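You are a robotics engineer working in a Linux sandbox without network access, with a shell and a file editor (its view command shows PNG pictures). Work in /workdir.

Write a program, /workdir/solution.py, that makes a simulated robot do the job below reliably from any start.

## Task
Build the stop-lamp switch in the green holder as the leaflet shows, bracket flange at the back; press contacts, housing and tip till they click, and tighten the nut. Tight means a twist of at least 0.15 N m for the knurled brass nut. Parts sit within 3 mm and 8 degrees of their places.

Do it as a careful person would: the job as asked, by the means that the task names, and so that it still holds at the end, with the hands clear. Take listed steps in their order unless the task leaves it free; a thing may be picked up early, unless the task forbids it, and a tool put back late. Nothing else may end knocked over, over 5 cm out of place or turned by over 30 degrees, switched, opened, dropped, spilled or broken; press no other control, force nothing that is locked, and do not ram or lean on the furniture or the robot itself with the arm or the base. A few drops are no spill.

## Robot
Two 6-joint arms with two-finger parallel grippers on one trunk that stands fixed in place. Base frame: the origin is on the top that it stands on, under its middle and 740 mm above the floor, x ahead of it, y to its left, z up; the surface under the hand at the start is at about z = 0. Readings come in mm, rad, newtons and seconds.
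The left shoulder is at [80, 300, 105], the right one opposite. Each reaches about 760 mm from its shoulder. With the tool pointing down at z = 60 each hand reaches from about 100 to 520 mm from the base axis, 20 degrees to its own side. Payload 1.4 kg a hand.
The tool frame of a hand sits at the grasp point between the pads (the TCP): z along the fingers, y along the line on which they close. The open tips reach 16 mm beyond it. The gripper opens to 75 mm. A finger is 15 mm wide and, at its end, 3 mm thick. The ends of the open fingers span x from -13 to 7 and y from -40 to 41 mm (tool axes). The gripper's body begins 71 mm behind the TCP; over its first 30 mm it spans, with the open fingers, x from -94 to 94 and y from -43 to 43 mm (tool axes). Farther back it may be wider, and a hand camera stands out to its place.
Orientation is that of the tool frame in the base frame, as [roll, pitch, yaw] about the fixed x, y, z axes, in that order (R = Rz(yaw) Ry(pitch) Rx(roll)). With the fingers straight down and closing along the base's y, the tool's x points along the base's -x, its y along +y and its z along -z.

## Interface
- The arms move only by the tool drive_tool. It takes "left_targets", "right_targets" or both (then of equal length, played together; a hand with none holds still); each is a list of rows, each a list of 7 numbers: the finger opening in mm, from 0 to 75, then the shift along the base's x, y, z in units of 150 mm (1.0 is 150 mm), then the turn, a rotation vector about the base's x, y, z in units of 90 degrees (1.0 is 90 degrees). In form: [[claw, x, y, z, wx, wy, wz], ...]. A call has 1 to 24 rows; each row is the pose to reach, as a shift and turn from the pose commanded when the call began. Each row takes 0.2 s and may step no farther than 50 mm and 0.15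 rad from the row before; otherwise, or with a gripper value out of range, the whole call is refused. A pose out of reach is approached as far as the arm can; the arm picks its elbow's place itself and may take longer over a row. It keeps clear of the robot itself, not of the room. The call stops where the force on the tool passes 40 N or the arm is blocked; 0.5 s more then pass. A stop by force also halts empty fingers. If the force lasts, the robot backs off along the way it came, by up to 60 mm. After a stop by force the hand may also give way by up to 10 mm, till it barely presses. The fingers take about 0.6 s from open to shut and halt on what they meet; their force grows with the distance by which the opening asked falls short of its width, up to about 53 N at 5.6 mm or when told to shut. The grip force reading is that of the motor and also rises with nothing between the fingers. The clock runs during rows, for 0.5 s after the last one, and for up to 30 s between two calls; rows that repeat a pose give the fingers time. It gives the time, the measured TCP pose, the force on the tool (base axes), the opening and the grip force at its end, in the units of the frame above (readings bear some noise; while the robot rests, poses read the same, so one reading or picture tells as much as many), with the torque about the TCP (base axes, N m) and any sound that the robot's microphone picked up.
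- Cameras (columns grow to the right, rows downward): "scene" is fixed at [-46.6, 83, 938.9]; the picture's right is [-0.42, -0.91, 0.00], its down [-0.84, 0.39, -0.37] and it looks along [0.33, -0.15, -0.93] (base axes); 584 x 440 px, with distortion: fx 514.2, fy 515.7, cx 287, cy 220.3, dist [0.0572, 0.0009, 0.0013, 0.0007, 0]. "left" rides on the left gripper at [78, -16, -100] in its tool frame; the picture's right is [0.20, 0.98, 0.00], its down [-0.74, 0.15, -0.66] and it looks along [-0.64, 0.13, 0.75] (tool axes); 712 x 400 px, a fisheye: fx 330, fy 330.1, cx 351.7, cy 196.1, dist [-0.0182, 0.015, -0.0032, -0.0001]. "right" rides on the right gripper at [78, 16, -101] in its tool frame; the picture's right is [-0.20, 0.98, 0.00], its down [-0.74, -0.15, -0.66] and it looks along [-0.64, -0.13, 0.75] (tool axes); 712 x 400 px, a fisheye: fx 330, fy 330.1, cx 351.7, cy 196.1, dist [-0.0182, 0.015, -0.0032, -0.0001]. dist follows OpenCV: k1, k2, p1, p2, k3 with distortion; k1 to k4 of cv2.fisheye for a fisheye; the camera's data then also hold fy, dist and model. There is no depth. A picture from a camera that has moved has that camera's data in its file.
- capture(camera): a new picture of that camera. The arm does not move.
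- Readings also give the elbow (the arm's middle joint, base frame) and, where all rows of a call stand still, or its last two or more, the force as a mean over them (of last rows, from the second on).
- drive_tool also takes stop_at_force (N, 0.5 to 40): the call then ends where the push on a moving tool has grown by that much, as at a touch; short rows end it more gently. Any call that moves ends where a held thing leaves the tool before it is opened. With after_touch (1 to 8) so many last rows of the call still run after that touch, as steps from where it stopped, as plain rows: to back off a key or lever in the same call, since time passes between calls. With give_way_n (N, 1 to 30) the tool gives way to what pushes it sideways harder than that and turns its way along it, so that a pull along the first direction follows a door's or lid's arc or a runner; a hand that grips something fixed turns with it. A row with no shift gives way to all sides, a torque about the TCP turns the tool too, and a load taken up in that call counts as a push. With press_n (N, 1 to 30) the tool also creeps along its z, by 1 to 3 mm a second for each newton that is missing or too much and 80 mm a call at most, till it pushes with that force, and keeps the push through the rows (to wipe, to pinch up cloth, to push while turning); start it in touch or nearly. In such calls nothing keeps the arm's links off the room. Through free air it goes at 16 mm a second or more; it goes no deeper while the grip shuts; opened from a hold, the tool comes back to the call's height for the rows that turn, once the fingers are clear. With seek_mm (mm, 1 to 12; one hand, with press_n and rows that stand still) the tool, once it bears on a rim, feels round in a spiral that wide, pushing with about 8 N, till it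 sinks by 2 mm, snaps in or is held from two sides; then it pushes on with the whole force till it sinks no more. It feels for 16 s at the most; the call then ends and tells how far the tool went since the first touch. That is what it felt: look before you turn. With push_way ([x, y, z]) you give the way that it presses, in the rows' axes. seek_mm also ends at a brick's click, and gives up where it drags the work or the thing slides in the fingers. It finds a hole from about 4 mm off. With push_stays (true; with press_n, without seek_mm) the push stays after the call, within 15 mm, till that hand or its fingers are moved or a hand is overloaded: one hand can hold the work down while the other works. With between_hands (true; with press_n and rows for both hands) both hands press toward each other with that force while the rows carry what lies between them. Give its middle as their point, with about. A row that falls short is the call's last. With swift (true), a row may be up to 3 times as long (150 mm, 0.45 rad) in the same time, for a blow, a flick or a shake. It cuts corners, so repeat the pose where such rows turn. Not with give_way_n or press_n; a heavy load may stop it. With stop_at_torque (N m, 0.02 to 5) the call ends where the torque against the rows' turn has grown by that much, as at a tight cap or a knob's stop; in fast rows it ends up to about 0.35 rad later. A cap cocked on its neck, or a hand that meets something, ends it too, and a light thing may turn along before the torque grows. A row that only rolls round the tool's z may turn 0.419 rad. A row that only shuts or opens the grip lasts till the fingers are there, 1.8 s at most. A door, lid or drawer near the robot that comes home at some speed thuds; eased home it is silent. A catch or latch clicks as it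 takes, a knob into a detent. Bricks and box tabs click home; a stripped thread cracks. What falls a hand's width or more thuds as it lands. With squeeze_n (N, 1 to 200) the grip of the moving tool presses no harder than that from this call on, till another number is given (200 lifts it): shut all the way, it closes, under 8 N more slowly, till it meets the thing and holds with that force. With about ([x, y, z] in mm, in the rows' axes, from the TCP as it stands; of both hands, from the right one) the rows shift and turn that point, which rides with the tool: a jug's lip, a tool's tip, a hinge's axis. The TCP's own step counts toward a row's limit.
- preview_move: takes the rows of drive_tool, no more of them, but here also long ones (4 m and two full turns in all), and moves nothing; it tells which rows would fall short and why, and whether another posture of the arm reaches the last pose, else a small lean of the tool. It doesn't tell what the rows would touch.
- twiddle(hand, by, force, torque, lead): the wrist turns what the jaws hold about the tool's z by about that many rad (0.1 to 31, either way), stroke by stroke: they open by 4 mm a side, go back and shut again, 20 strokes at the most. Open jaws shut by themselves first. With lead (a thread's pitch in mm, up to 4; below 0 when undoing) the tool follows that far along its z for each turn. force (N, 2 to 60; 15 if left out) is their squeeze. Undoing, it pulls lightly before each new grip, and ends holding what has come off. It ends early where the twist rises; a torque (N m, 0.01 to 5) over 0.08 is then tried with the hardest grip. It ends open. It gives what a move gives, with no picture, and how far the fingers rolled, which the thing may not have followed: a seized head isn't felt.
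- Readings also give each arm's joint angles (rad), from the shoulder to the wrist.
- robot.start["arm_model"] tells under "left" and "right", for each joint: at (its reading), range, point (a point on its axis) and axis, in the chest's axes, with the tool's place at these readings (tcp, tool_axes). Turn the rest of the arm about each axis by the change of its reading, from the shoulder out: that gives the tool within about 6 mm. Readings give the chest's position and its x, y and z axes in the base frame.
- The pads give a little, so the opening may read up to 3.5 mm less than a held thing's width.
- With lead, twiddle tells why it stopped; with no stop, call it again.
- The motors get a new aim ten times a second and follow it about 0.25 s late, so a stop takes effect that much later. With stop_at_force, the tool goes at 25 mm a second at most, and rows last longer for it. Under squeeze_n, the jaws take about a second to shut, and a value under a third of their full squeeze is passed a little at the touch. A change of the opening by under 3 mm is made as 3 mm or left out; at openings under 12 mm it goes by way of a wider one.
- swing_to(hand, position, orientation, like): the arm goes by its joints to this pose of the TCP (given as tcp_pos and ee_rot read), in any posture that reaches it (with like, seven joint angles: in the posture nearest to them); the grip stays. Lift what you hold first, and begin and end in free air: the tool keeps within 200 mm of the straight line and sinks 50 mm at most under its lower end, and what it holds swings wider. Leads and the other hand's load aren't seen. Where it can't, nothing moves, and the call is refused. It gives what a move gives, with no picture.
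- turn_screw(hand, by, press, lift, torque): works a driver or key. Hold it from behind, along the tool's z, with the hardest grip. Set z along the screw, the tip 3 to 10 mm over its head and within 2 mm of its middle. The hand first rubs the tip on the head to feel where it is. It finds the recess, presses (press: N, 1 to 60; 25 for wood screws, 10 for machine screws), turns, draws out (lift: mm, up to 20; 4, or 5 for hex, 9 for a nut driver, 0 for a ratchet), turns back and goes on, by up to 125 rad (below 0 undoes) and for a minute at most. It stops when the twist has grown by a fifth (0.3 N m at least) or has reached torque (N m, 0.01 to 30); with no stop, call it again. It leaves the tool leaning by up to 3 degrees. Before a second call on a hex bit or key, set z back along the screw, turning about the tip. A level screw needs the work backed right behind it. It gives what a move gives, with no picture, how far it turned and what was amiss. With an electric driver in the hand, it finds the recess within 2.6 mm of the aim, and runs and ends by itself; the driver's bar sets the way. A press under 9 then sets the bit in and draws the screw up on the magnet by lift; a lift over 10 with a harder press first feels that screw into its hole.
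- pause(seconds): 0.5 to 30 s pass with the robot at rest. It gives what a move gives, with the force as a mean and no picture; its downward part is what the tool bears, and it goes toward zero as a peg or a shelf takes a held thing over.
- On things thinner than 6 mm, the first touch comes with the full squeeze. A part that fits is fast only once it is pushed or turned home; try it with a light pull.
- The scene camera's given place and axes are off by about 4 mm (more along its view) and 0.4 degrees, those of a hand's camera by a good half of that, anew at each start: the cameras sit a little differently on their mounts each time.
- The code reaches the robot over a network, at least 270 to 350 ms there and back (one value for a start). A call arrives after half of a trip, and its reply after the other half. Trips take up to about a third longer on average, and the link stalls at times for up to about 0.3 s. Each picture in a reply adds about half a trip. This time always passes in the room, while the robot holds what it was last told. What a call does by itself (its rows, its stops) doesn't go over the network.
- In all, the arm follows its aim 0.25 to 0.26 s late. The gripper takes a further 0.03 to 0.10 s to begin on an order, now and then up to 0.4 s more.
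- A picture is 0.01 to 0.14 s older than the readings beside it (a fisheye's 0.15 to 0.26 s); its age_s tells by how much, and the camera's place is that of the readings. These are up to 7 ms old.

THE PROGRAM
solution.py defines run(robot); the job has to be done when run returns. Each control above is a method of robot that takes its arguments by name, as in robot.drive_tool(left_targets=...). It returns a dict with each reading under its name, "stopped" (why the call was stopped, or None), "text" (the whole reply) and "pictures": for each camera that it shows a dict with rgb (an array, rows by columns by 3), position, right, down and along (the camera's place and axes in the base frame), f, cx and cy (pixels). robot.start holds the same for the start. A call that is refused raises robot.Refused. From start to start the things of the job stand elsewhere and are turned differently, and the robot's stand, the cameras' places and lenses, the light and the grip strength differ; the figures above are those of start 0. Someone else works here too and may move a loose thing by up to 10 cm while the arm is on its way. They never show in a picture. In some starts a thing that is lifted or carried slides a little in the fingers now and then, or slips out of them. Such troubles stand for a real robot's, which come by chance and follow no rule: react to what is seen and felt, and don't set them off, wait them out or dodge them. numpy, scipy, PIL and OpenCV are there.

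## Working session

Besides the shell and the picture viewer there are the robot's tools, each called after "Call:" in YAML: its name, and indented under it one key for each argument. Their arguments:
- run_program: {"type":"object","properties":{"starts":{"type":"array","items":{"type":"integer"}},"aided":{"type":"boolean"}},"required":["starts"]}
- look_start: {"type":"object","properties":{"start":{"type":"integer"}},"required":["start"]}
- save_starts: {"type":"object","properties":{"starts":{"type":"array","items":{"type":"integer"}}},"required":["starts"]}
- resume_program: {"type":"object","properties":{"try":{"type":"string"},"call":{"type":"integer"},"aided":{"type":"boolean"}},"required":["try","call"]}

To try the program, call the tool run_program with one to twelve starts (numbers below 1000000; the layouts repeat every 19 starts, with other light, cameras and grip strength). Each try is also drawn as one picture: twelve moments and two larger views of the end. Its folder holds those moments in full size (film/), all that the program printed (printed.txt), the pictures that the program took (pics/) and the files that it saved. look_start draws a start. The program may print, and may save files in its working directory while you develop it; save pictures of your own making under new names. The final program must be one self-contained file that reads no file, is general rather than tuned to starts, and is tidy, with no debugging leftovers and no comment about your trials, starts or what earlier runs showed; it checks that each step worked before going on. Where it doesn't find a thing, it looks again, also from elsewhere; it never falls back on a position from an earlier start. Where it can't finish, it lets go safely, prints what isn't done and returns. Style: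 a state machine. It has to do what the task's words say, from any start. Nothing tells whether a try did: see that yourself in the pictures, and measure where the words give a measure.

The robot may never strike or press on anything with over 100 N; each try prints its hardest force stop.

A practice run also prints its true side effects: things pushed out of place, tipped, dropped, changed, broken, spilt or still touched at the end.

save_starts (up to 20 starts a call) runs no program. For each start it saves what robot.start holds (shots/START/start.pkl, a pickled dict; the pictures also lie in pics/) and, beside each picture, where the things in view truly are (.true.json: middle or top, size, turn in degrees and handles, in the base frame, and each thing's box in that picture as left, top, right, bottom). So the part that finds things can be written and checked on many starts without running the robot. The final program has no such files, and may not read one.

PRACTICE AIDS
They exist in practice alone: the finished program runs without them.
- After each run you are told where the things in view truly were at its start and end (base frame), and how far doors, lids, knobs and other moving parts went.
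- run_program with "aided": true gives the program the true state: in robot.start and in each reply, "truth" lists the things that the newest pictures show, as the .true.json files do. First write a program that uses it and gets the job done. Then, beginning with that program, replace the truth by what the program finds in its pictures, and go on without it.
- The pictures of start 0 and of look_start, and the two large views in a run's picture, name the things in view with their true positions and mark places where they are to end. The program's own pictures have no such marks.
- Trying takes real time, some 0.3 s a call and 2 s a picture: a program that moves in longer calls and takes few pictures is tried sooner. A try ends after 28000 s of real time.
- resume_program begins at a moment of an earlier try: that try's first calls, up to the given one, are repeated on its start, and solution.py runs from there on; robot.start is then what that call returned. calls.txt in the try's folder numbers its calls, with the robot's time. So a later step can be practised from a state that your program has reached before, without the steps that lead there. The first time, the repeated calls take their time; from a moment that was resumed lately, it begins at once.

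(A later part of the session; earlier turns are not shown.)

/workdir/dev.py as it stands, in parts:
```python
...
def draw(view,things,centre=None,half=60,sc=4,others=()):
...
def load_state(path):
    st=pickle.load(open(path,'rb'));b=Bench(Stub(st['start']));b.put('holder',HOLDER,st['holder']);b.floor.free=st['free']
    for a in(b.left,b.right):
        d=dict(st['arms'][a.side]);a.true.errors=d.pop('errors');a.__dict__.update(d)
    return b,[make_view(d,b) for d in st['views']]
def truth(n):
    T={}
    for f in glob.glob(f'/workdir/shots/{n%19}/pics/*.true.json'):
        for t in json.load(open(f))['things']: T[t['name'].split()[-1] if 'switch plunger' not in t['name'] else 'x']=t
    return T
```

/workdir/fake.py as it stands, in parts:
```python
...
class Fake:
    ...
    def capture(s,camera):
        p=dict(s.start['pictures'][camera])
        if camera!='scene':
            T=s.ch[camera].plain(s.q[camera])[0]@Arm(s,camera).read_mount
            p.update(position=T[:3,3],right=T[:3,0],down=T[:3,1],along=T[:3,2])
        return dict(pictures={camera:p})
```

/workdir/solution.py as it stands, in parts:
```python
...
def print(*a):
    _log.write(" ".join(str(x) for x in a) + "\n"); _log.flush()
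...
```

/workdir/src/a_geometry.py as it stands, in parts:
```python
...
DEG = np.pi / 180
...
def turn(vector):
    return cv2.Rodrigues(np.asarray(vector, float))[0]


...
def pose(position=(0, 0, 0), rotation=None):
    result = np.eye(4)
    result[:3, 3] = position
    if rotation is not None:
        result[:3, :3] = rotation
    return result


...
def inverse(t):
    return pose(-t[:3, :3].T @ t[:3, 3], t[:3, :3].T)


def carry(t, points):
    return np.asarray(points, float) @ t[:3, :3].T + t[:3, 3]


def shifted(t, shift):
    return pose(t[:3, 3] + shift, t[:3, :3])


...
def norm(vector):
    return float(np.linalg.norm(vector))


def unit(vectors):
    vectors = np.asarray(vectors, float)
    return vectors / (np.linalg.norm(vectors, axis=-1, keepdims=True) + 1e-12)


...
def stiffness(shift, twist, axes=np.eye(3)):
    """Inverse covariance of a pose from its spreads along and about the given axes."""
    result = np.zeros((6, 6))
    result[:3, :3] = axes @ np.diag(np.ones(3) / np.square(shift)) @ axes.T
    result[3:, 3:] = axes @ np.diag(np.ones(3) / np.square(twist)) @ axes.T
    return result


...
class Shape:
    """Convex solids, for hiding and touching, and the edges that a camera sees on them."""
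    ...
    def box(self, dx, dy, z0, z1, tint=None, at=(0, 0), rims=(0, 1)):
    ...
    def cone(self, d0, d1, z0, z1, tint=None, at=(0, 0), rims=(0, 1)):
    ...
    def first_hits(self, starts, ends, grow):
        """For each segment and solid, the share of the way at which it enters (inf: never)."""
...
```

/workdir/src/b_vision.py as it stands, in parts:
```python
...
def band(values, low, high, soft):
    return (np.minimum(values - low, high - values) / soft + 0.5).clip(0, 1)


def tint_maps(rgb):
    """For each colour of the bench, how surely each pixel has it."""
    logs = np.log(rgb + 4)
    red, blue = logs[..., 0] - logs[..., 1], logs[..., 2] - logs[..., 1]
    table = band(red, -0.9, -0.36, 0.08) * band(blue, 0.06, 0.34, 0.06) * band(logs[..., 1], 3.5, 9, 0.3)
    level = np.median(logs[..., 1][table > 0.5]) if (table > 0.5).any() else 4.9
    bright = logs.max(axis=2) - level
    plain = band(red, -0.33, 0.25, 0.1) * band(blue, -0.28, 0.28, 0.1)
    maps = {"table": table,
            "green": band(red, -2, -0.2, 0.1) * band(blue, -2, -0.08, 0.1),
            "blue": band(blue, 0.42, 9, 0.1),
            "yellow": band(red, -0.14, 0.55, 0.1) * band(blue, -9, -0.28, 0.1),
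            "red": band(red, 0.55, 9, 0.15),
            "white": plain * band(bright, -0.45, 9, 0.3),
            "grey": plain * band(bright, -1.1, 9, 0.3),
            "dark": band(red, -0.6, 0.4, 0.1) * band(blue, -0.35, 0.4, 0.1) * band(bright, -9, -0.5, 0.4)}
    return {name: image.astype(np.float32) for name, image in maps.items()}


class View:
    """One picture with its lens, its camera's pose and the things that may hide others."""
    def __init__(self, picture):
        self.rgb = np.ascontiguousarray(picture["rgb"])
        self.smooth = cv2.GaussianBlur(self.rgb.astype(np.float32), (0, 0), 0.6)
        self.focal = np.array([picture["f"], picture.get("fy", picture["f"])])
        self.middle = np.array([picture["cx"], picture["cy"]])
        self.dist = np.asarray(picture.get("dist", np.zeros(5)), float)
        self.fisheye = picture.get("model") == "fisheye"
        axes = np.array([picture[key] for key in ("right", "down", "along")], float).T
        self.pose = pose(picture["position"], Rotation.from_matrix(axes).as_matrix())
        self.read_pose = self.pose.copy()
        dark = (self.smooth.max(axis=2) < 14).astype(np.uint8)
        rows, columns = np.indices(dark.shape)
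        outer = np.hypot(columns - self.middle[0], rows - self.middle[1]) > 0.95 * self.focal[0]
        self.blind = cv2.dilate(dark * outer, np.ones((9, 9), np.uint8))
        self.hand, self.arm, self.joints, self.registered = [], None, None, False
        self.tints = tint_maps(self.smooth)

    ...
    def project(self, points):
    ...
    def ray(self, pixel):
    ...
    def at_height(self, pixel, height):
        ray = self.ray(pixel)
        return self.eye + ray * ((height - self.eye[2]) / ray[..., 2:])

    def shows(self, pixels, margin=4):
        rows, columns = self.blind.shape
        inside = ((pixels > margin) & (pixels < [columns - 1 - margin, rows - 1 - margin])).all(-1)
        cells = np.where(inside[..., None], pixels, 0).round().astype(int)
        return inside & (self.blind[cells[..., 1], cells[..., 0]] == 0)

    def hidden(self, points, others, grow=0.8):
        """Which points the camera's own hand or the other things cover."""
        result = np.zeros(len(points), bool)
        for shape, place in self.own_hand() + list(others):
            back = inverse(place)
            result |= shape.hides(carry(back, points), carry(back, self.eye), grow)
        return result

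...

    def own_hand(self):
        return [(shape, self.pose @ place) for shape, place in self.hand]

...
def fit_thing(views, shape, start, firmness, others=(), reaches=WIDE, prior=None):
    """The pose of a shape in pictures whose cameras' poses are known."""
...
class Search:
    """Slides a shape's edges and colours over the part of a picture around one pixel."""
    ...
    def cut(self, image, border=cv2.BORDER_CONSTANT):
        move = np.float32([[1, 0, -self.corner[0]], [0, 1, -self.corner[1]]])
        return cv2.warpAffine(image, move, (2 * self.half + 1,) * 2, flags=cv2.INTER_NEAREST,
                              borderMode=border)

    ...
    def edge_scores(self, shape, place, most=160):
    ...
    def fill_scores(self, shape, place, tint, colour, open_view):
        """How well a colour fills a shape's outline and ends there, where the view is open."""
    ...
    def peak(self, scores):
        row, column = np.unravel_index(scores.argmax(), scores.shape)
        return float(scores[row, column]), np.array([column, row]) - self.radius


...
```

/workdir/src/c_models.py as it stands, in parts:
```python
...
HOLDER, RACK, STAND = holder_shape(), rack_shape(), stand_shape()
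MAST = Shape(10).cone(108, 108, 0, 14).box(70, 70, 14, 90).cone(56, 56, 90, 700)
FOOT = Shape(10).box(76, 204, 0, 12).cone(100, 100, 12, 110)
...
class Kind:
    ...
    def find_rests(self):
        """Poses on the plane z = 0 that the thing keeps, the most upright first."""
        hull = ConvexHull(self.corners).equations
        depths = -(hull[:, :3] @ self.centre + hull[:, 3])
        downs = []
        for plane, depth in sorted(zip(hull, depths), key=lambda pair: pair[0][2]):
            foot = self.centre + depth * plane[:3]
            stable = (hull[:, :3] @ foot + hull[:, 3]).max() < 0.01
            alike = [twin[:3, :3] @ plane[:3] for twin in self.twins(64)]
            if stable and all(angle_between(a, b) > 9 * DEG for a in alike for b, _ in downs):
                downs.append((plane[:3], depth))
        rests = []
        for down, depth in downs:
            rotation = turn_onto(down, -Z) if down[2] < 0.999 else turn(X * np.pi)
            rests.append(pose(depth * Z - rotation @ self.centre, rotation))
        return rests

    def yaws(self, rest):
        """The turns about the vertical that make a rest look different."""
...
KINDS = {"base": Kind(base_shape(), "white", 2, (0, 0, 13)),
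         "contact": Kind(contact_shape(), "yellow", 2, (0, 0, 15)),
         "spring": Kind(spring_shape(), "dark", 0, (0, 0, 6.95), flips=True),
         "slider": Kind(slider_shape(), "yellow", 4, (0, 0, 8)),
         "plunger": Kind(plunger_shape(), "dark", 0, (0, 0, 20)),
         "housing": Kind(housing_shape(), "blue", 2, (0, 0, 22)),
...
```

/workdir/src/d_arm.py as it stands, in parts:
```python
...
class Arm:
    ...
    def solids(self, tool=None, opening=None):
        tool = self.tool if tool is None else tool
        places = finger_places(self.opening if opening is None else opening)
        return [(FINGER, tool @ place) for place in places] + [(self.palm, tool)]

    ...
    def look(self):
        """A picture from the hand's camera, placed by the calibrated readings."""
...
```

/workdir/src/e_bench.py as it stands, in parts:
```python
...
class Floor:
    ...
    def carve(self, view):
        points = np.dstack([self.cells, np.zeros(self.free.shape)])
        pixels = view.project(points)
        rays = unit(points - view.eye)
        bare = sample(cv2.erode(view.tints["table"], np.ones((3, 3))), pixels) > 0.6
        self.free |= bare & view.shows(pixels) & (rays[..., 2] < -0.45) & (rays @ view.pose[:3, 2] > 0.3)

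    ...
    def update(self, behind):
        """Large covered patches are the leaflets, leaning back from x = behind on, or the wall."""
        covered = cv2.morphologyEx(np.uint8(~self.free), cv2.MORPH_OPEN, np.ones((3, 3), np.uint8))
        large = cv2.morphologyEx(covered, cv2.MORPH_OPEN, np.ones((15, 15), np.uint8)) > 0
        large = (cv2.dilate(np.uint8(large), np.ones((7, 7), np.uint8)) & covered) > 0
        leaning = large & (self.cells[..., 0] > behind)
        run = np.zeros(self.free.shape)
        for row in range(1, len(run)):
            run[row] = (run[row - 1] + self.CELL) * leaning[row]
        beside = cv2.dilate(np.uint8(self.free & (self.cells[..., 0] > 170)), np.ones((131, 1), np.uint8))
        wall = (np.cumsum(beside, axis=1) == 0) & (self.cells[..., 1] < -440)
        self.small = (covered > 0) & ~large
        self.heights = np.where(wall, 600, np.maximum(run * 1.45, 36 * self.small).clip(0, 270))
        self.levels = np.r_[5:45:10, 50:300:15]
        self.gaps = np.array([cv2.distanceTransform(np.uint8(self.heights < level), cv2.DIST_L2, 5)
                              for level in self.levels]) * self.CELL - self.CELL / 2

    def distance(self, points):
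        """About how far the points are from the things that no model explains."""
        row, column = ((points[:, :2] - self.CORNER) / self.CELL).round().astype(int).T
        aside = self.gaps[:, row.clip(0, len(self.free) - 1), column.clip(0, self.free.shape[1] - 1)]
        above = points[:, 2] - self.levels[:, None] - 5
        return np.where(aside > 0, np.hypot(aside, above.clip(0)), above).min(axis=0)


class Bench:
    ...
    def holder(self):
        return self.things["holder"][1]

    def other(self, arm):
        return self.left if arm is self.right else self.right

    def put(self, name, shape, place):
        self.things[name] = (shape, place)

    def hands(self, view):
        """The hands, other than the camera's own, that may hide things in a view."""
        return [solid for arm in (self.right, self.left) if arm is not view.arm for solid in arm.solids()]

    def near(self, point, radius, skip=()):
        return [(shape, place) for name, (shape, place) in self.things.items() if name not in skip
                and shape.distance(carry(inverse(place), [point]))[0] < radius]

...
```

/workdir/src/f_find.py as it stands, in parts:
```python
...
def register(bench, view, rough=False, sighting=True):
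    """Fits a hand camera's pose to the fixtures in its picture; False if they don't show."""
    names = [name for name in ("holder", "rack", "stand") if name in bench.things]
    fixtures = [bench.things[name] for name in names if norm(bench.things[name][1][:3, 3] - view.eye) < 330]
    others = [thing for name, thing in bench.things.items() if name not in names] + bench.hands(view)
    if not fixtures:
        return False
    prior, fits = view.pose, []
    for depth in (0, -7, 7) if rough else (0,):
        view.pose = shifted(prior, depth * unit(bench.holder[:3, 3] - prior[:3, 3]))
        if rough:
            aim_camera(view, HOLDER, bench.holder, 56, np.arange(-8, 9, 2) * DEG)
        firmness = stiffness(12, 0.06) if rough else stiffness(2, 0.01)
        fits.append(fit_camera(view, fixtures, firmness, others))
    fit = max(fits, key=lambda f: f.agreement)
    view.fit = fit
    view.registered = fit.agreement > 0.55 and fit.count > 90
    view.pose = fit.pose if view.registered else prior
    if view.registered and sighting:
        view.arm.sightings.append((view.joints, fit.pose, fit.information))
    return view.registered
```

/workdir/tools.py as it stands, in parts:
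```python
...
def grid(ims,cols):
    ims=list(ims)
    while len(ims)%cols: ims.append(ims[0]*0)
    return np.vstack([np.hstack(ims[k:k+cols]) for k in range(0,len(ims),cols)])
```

View /workdir/v/a.png

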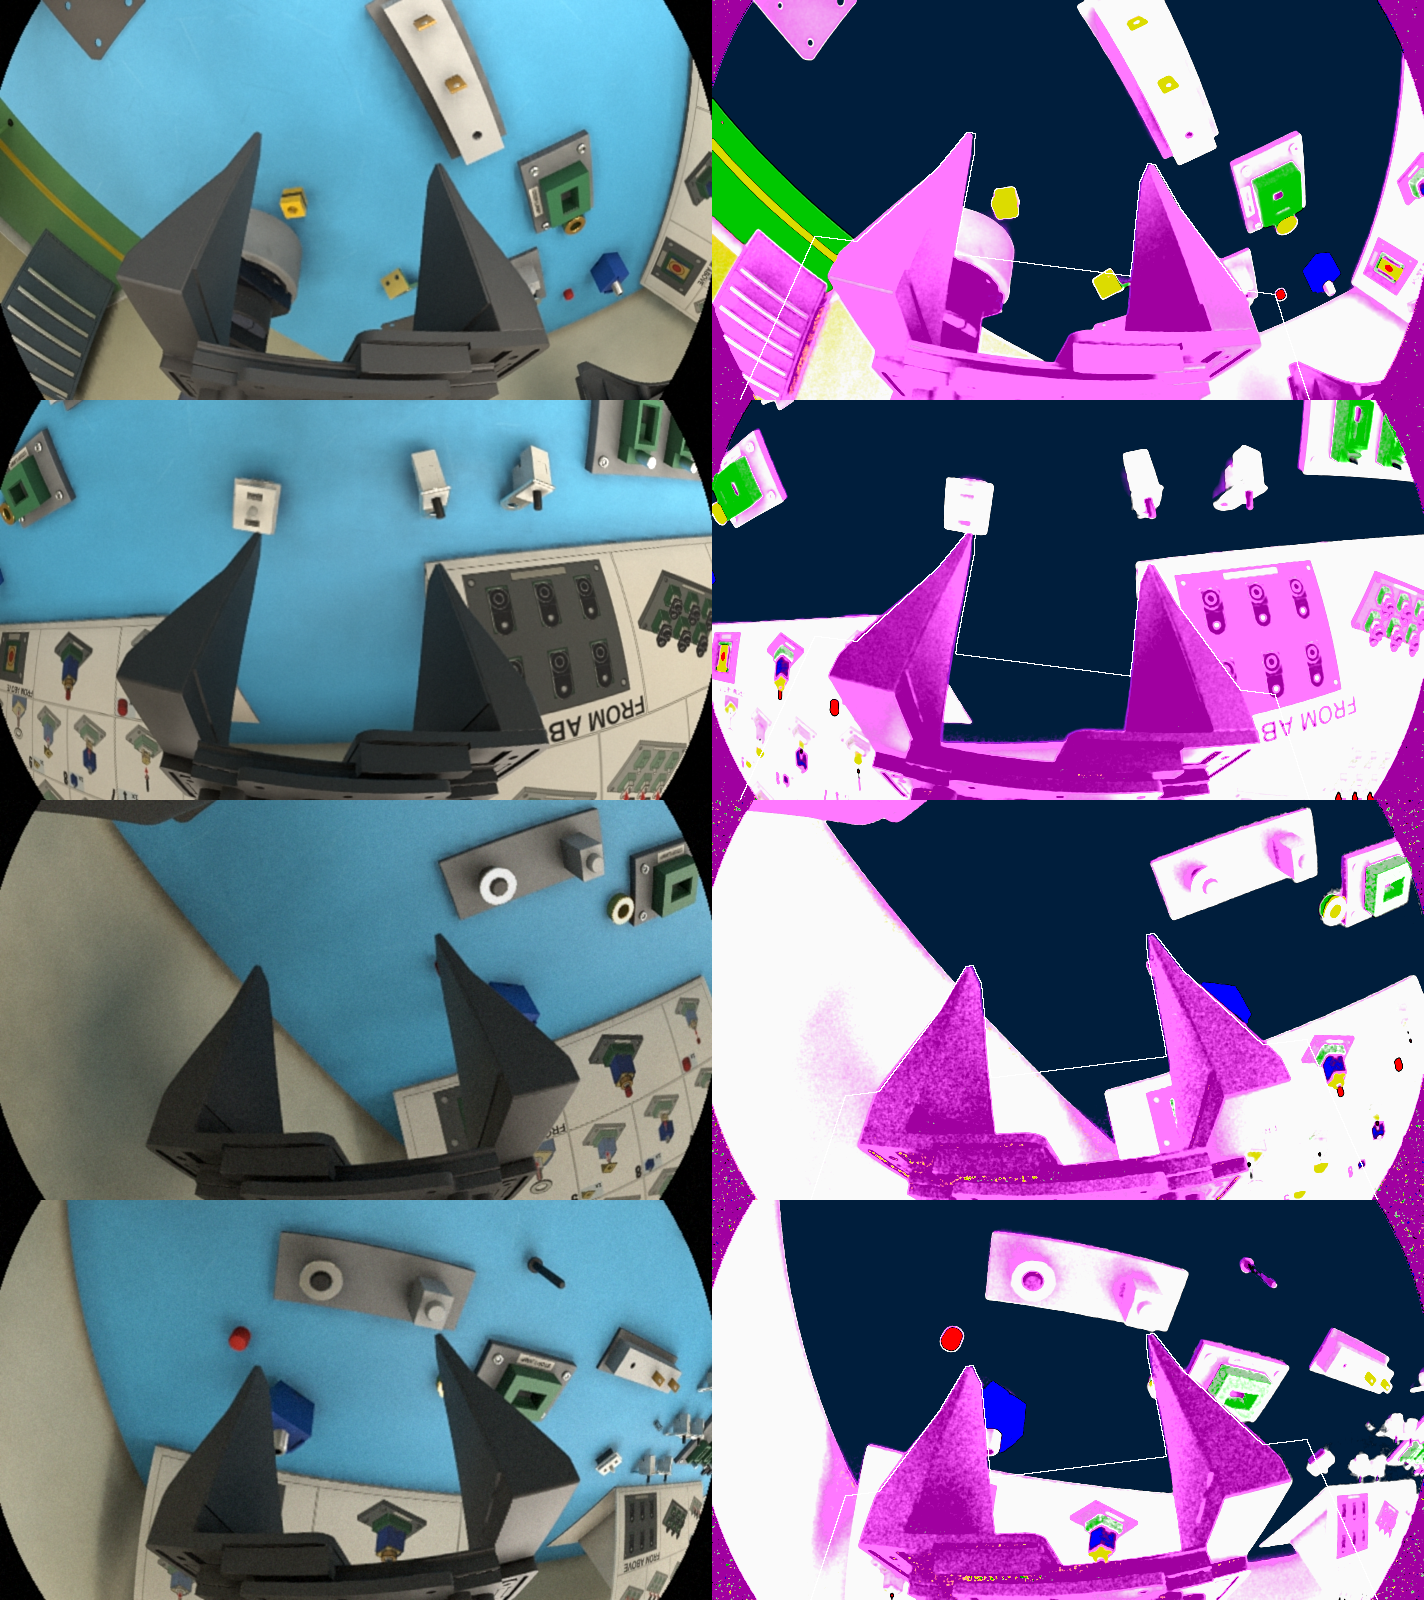

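```bash
cd /workdir && python3 - <<'E'
s=open('/workdir/src/b_vision.py').read()
s=s.replace('''            "yellow": band(red, -0.14, 0.55, 0.1) * band(blue, -9, -0.28, 0.1),''','''            "yellow": band(red, -0.14, 0.55, 0.1) * band(blue, -9, -0.2, 0.1) * band(bright, -1.7, 9, 0.3),''')
s=s.replace('''            "blue": band(blue, 0.42, 9, 0.1),''','''            "blue": band(blue, 0.42, 9, 0.1) * band(bright, -1.5, 9, 0.3),''')
s=s.replace('''"dark": band(red, -0.6, 0.4, 0.1) * band(blue, -0.35, 0.4, 0.1) * band(bright, -9, -0.5, 0.4)}''','''"dark": np.maximum(band(red, -0.7, 0.3, 0.1) * band(blue, -0.25, 0.4, 0.1), bright < -1.6)
            * band(bright, -9, -0.75, 0.5)}''')
s=s.replace("self.hand, self.arm, self.joints, self.registered = [], None, None, False","self.hand, self.other_hands = [], []\n        self.arm, self.joints, self.registered = None, None, False")
s=s.replace("in self.own_hand() + list(others):","in self.hands() + list(others):")
s=s.replace('''    def own_hand(self):
        return [(shape, self.pose @ place) for shape, place in self.hand]''','''    def hands(self):
        return [(shape, self.pose @ place) for shape, place in self.hand] + self.other_hands

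    def scale_at(self, point):
        """Pixels per mm."""
        return self.focal[0] / norm(point - self.eye)''')
s=s.replace('"""Which points the camera\'s own hand or the other things cover."""','"""Which points the hands or the other things cover."""')
open('/workdir/src/b_vision.py','w').write(s)
s=open('/workdir/src/c_models.py').read()
s=s.replace("MAST = Shape(10).cone(108, 108, 0, 14).box(70, 70, 14, 90).cone(56, 56, 90, 700)","MAST = Shape(10).cone(106, 106, 0, 58).cone(96, 96, 58, 140).cone(56, 56, 140, 700)")
s=s.replace("stable = (hull[:, :3] @ foot + hull[:, 3]).max() < 0.01","stable = (hull[:, :3] @ foot + hull[:, 3]).max() < 0.01")
open('/workdir/src/c_models.py','w').write(s)
s=open('/workdir/src/e_bench.py').read()
a=s.index('    def hands(self, view):');b=s.index('    def near(self, point')
s=s[:a]+'''    def look(self, arm):
        view = arm.look()
        view.other_hands = self.other(arm).solids()
        return view

    def look_from_above(self):
        view = View(self.robot.capture(camera="scene")["pictures"]["scene"])
        view.other_hands = self.right.solids() + self.left.solids()
        return view

    def support(self, point):
        """The height of the fixtures' top, or of the table, under a point."""
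        top, foot = np.array([[point[0], point[1], 40.0]]), np.array([[point[0], point[1], 0.0]])
        shares = [shape.first_hits(carry(inverse(place), top), carry(inverse(place), foot), 0).min()
                  for shape, place in self.fixtures()]
        return 40 * (1 - min([1] + shares))

    def fixtures(self):
        return [self.things[name] for name in ("holder", "rack", "stand") if name in self.things]

'''+s[b:]
s=s.replace("        self.small = (covered > 0) & ~large\n","        self.small, self.large = (covered > 0) & ~large, large\n")
s=s.replace('''    def distance(self, points):
        """About how far''','''    def cell(self, points):
        row, column = ((np.asarray(points)[..., :2] - self.CORNER) / self.CELL).round().astype(int).T
        return row.clip(0, self.free.shape[0] - 1), column.clip(0, self.free.shape[1] - 1)

    def distance(self, points):
        """About how far''').replace('''        row, column = ((points[:, :2] - self.CORNER) / self.CELL).round().astype(int).T
        aside = self.gaps[:, row.clip(0, len(self.free) - 1), column.clip(0, self.free.shape[1] - 1)]
''','''        aside = self.gaps[(slice(None), *self.cell(points))]
''')
s=s.replace('''        self.levels = np.r_''','''        self.beyond = cv2.erode(np.uint8(large), np.ones((7, 7), np.uint8)) > 0
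        self.levels = np.r_''').replace("self.small, self.large = (covered > 0) & ~large, large","self.small = (covered > 0) & ~large")
open('/workdir/src/e_bench.py','w').write(s)
s=open('/workdir/src/f_find.py').read()
s=s.replace(" + bench.hands(view)","")
s+='''

def colour_of(bench, view, kind, name):
    """Where a picture has the kind's colour that no known thing explains, and where it is open."""
    known = [thing for key, thing in bench.things.items() if key != name]
    covers = cv2.dilate(view.mask(view.hands()), np.ones((7, 7), np.uint8)) | view.blind
    explained = view.mask(known, tint=kind.tint) | view.mask([t for t in known if t[0].tints[0] is None])
    if kind.tint == "white":
        explained |= view.mask(known, tint="grey")
    opened = np.float32(1 - covers)
    return view.tints[kind.tint] * opened * (1 - cv2.dilate(explained, np.ones((3, 3), np.uint8))), opened


def seeds(bench, view, kind, name):
    """Places, at the height of the kind's middle, where a picture shows a patch that may be it."""
    colour, opened = colour_of(bench, view, kind, name)
    mask = cv2.morphologyEx(np.uint8(colour > 0.45), cv2.MORPH_CLOSE, np.ones((3, 3), np.uint8))
    _, _, stats, centres = cv2.connectedComponentsWithStats(mask)
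    height, found = carry(kind.rests[0], kind.centre)[2], []
    for area, pixel in zip(stats[1:, 4], centres[1:]):
        if area < 6 or view.ray(pixel)[2] > -0.5:
            continue
        point = view.at_height(pixel, height)
        share = area / (view.scale_at(point) * kind.size) ** 2
        if 0.035 < share < 1.6 and not bench.floor.beyond[bench.floor.cell(point)]:
            found.append(point)
    return found


def view_merit(view, kind, point):
    """How well a picture shows a thing at a place: large, from above and uncovered."""
    ring = point + kind.size / 2 * np.array([[0, 0, 0], [1, 0, 0], [-1, 0, 0], [0, 1, 0], [0, -1, 0]])
    free = view.shows(view.project(ring), 6) & ~view.hidden(ring, (), 2)
    steep = -unit(point - view.eye)[2]
    return view.scale_at(point) * free[0] * free.mean() ** 3 * min(1, 1.4 * steep) ** 2


class Finder:
    """Tries poses of one thing on the part of a picture around a point."""

    def __init__(self, bench, view, kind, name, point, radius):
        self.bench, self.view, self.kind = bench, view, kind
        self.pixel, scale = view.project(point), view.scale_at(point)
        self.search = Search(view, self.pixel, radius * scale + 2, 0.75 * kind.size * scale + 12)
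        self.colour, self.opened = (self.search.cut(image) for image in colour_of(bench, view, kind, name))
        self.others = bench.near(point, 90, skip=(name,))

    def fill(self, place):
        return self.search.fill_scores(self.kind.shape, place, self.kind.tint, self.colour, self.opened)

    def slide(self, place):
        """The best score of a pose slid over its level, and that pose."""
        score, shift = self.search.peak(self.search.edge_scores(self.kind.shape, place) + 0.6 * self.fill(place))
        middle = carry(place, self.kind.centre)
        return score, shifted(place, self.view.at_height(self.view.project(middle) + shift, middle[2]) - middle)

    def judge(self, place, tilt=2 * DEG):
        """Fits a pose to the edges; its score from 0 to 1 and the fitted pose."""
        firmness = stiffness([3, 3, 0.7], [tilt, tilt, 0.15 if self.kind.fold else 0.03 + 0.1 * abs(place[2, 0])])
        fit = fit_thing([self.view], self.kind.shape, place, firmness, self.others, (4, 3, 2.2, 1.6, 1.6))
        shift = np.round(self.view.project(carry(fit.pose, self.kind.centre)) - self.pixel).astype(int)
        shift = shift.clip(-self.search.radius, self.search.radius)
        middle = carry(fit.pose, self.kind.centre)
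        centred = shifted(fit.pose, self.view.at_height(self.view.project(middle) - shift, middle[2]) - middle)
        fill = self.fill(centred)[shift[1] + self.search.radius, shift[0] + self.search.radius]
        return 0.55 * fit.agreement * min(1, fit.count / 25) + 0.45 * float(fill), fit.pose

    def best(self, rests, levels=None):
        """The best of all turns of some rests, on the table or on a fixture."""
        tries = []
        for rest in rests:
            height = carry(rest, self.kind.centre)[2]
            for level in self.levels(height) if levels is None else levels:
                foot = self.view.at_height(self.pixel, level + height) - height * Z
                tries += [self.slide(pose(foot, turn(Z * yaw)) @ rest) for yaw in self.kind.yaws(rest)]
        tries.sort(key=lambda t: -t[0])
        return max((self.judge(place) for _, place in tries[:4]), key=lambda t: t[0])

    def levels(self, height):
        levels = {0.0}
        for level in (0, 8, 20):
            top = self.bench.support(self.view.at_height(self.pixel, level + height))
            if abs(top - level) < 7:
                levels.add(round(top, 1))
        return levels


def sightings(bench, views, kind, name, rests, points):
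    """The thing's best pose near each point, scored in the two pictures that show it best."""
    found = []
    for point in points:
        ranked = sorted(views, key=lambda view: -view_merit(view, kind, point))[:2]
        ranked = [view for view in ranked if view_merit(view, kind, point) > 0.3]
        if not ranked:
            continue
        score, place = Finder(bench, ranked[0], kind, name, point, 3 + 0.25 * kind.size).best(rests)
        if len(ranked) > 1 and score > 0.25:
            finder = Finder(bench, ranked[1], kind, name, carry(place, kind.centre), 2.5)
            score = 0.6 * score + 0.4 * finder.judge(finder.slide(place)[1])[0]
        found.append((score, place))
    return sorted(found, key=lambda f: -f[0])


def clusters(bench, views, kind, name):
    """One point for each place where the pictures show the kind's colour."""
    points = [(view_merit(view, kind, point), point) for view in views for point in seeds(bench, view, kind, name)]
    kept = []
    for merit, point in sorted(points, key=lambda p: -p[0]):
        if merit > 0.3 and all(norm(point - other) > 4 + 0.25 * kind.size for other in kept):
            kept.append(point)
    return kept
'''
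open('/workdir/src/f_find.py','w').write(s)
E
cat > t.py <<'E'
from dev import *
for n in map(int,sys.argv[1:]):
    b,V=load_state(f'runs/005_start{n}/state.pkl');T=truth(n);ims=[]
    for v in V: b.floor.carve(v)
    b.floor.update(b.holder[0,3]+50)
    off=b.holder[:3,3]-[{6:270,17:270}.get(n,320),-180 if n==12 else -80,0]
    for name in('rack','stand','housing','tip','base','slider','bracket','nut','plunger','spring','washer'):
        t=time.time();K=KINDS[name];P=clusters(b,V,K,name)
        F=sightings(b,V,K,name,K.rests[:1],P)
        if not F: print(n,name,'none');continue
        b.put(name,K.shape,F[0][1]);c=F[0][1][:3,3]-off
        print(n,name,len(P),[round(s,2) for s,_ in F[:3]],(c-T[name]['centre'])[:2] if name in T else c,round(c[2],1),'%.1fs'%(time.time()-t))
        v=max(V,key=lambda v:view_merit(v,K,carry(F[0][1],K.centre)));h=int(v.scale_at(F[0][1][:3,3])*K.size*.7+5)
        ims.append(cv2.resize(draw(v,[(K.shape,F[0][1])],carry(F[0][1],K.centre),h,120/h),(240,240)))
    cv2.imwrite(f'v/f{n}.png',grid(ims,6))
E
python3 t.py 0 1
```

```text
0 rack 11 [0.79, 0.75, 0.62] [265.18  52.6   -1.71] -1.7 8.8s
0 stand 10 [0.87, 0.82, 0.45] [ 266.12 -214.59   -1.23] -1.2 8.6s
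0 housing 1 [0.82] [ 0.84 -0.17] 0.0 0.3s
0 tip 1 [0.85] [2.02 0.85] -0.1 0.1s
0 base 30 [0.85, 0.49, 0.49] [1.2 0.1] -0.1 7.7s
0 slider 20 [0.78, 0.5, 0.49] [2.1  0.17] 0.3 2.5s
0 bracket 8 [0.8, 0.48, 0.43] [ 4.71 -6.15] 7.9 3.2s
0 nut 18 [0.76, 0.3, 0.28] [-0.07 -1.55] -0.2 1.0s
0 plunger 36 [0.79, 0.33, 0.31] [1.23 0.07] 0.0 2.2s
0 spring 121 [0.73, 0.43, 0.43] [ 2.12 -0.19] -0.2 5.0s
0 washer 52 [0.46, 0.45, 0.43] [-29.25 512.16] -0.0 2.1s
1 rack 11 [0.78, 0.77, 0.61] [264.69  50.39  -0.84] -0.8 8.5s
1 stand 9 [0.86, 0.81, 0.28] [ 265.83 -214.95   -0.01] -0.0 7.7s
1 housing 3 [0.72, 0.71, 0.23] [ 2.38 -0.92] 0.5 1.1s
1 tip 1 [0.78] [2.41 0.31] 0.0 0.1s
1 base 24 [0.83, 0.83, 0.5] [1.22 0.49] 0.1 6.2s
1 slider 20 [0.83, 0.82, 0.82] [-0.31  1.95] 0.2 2.3s
1 bracket 8 [0.81, 0.8, 0.42] [ 7.62 -6.74] 8.3 3.5s
1 nut 17 [0.72, 0.34, 0.3] [ 2.84 -0.08] 0.0 0.9s
1 plunger 44 [0.77, 0.74, 0.44] [ 1.87 -0.4 ] 8.0 2.9s
1 spring 135 [0.65, 0.5, 0.44] [-0.03  1.84] -0.2 5.7s
1 washer 47 [0.45, 0.44, 0.43] [126.1  529.61] 0.0 1.8s
```

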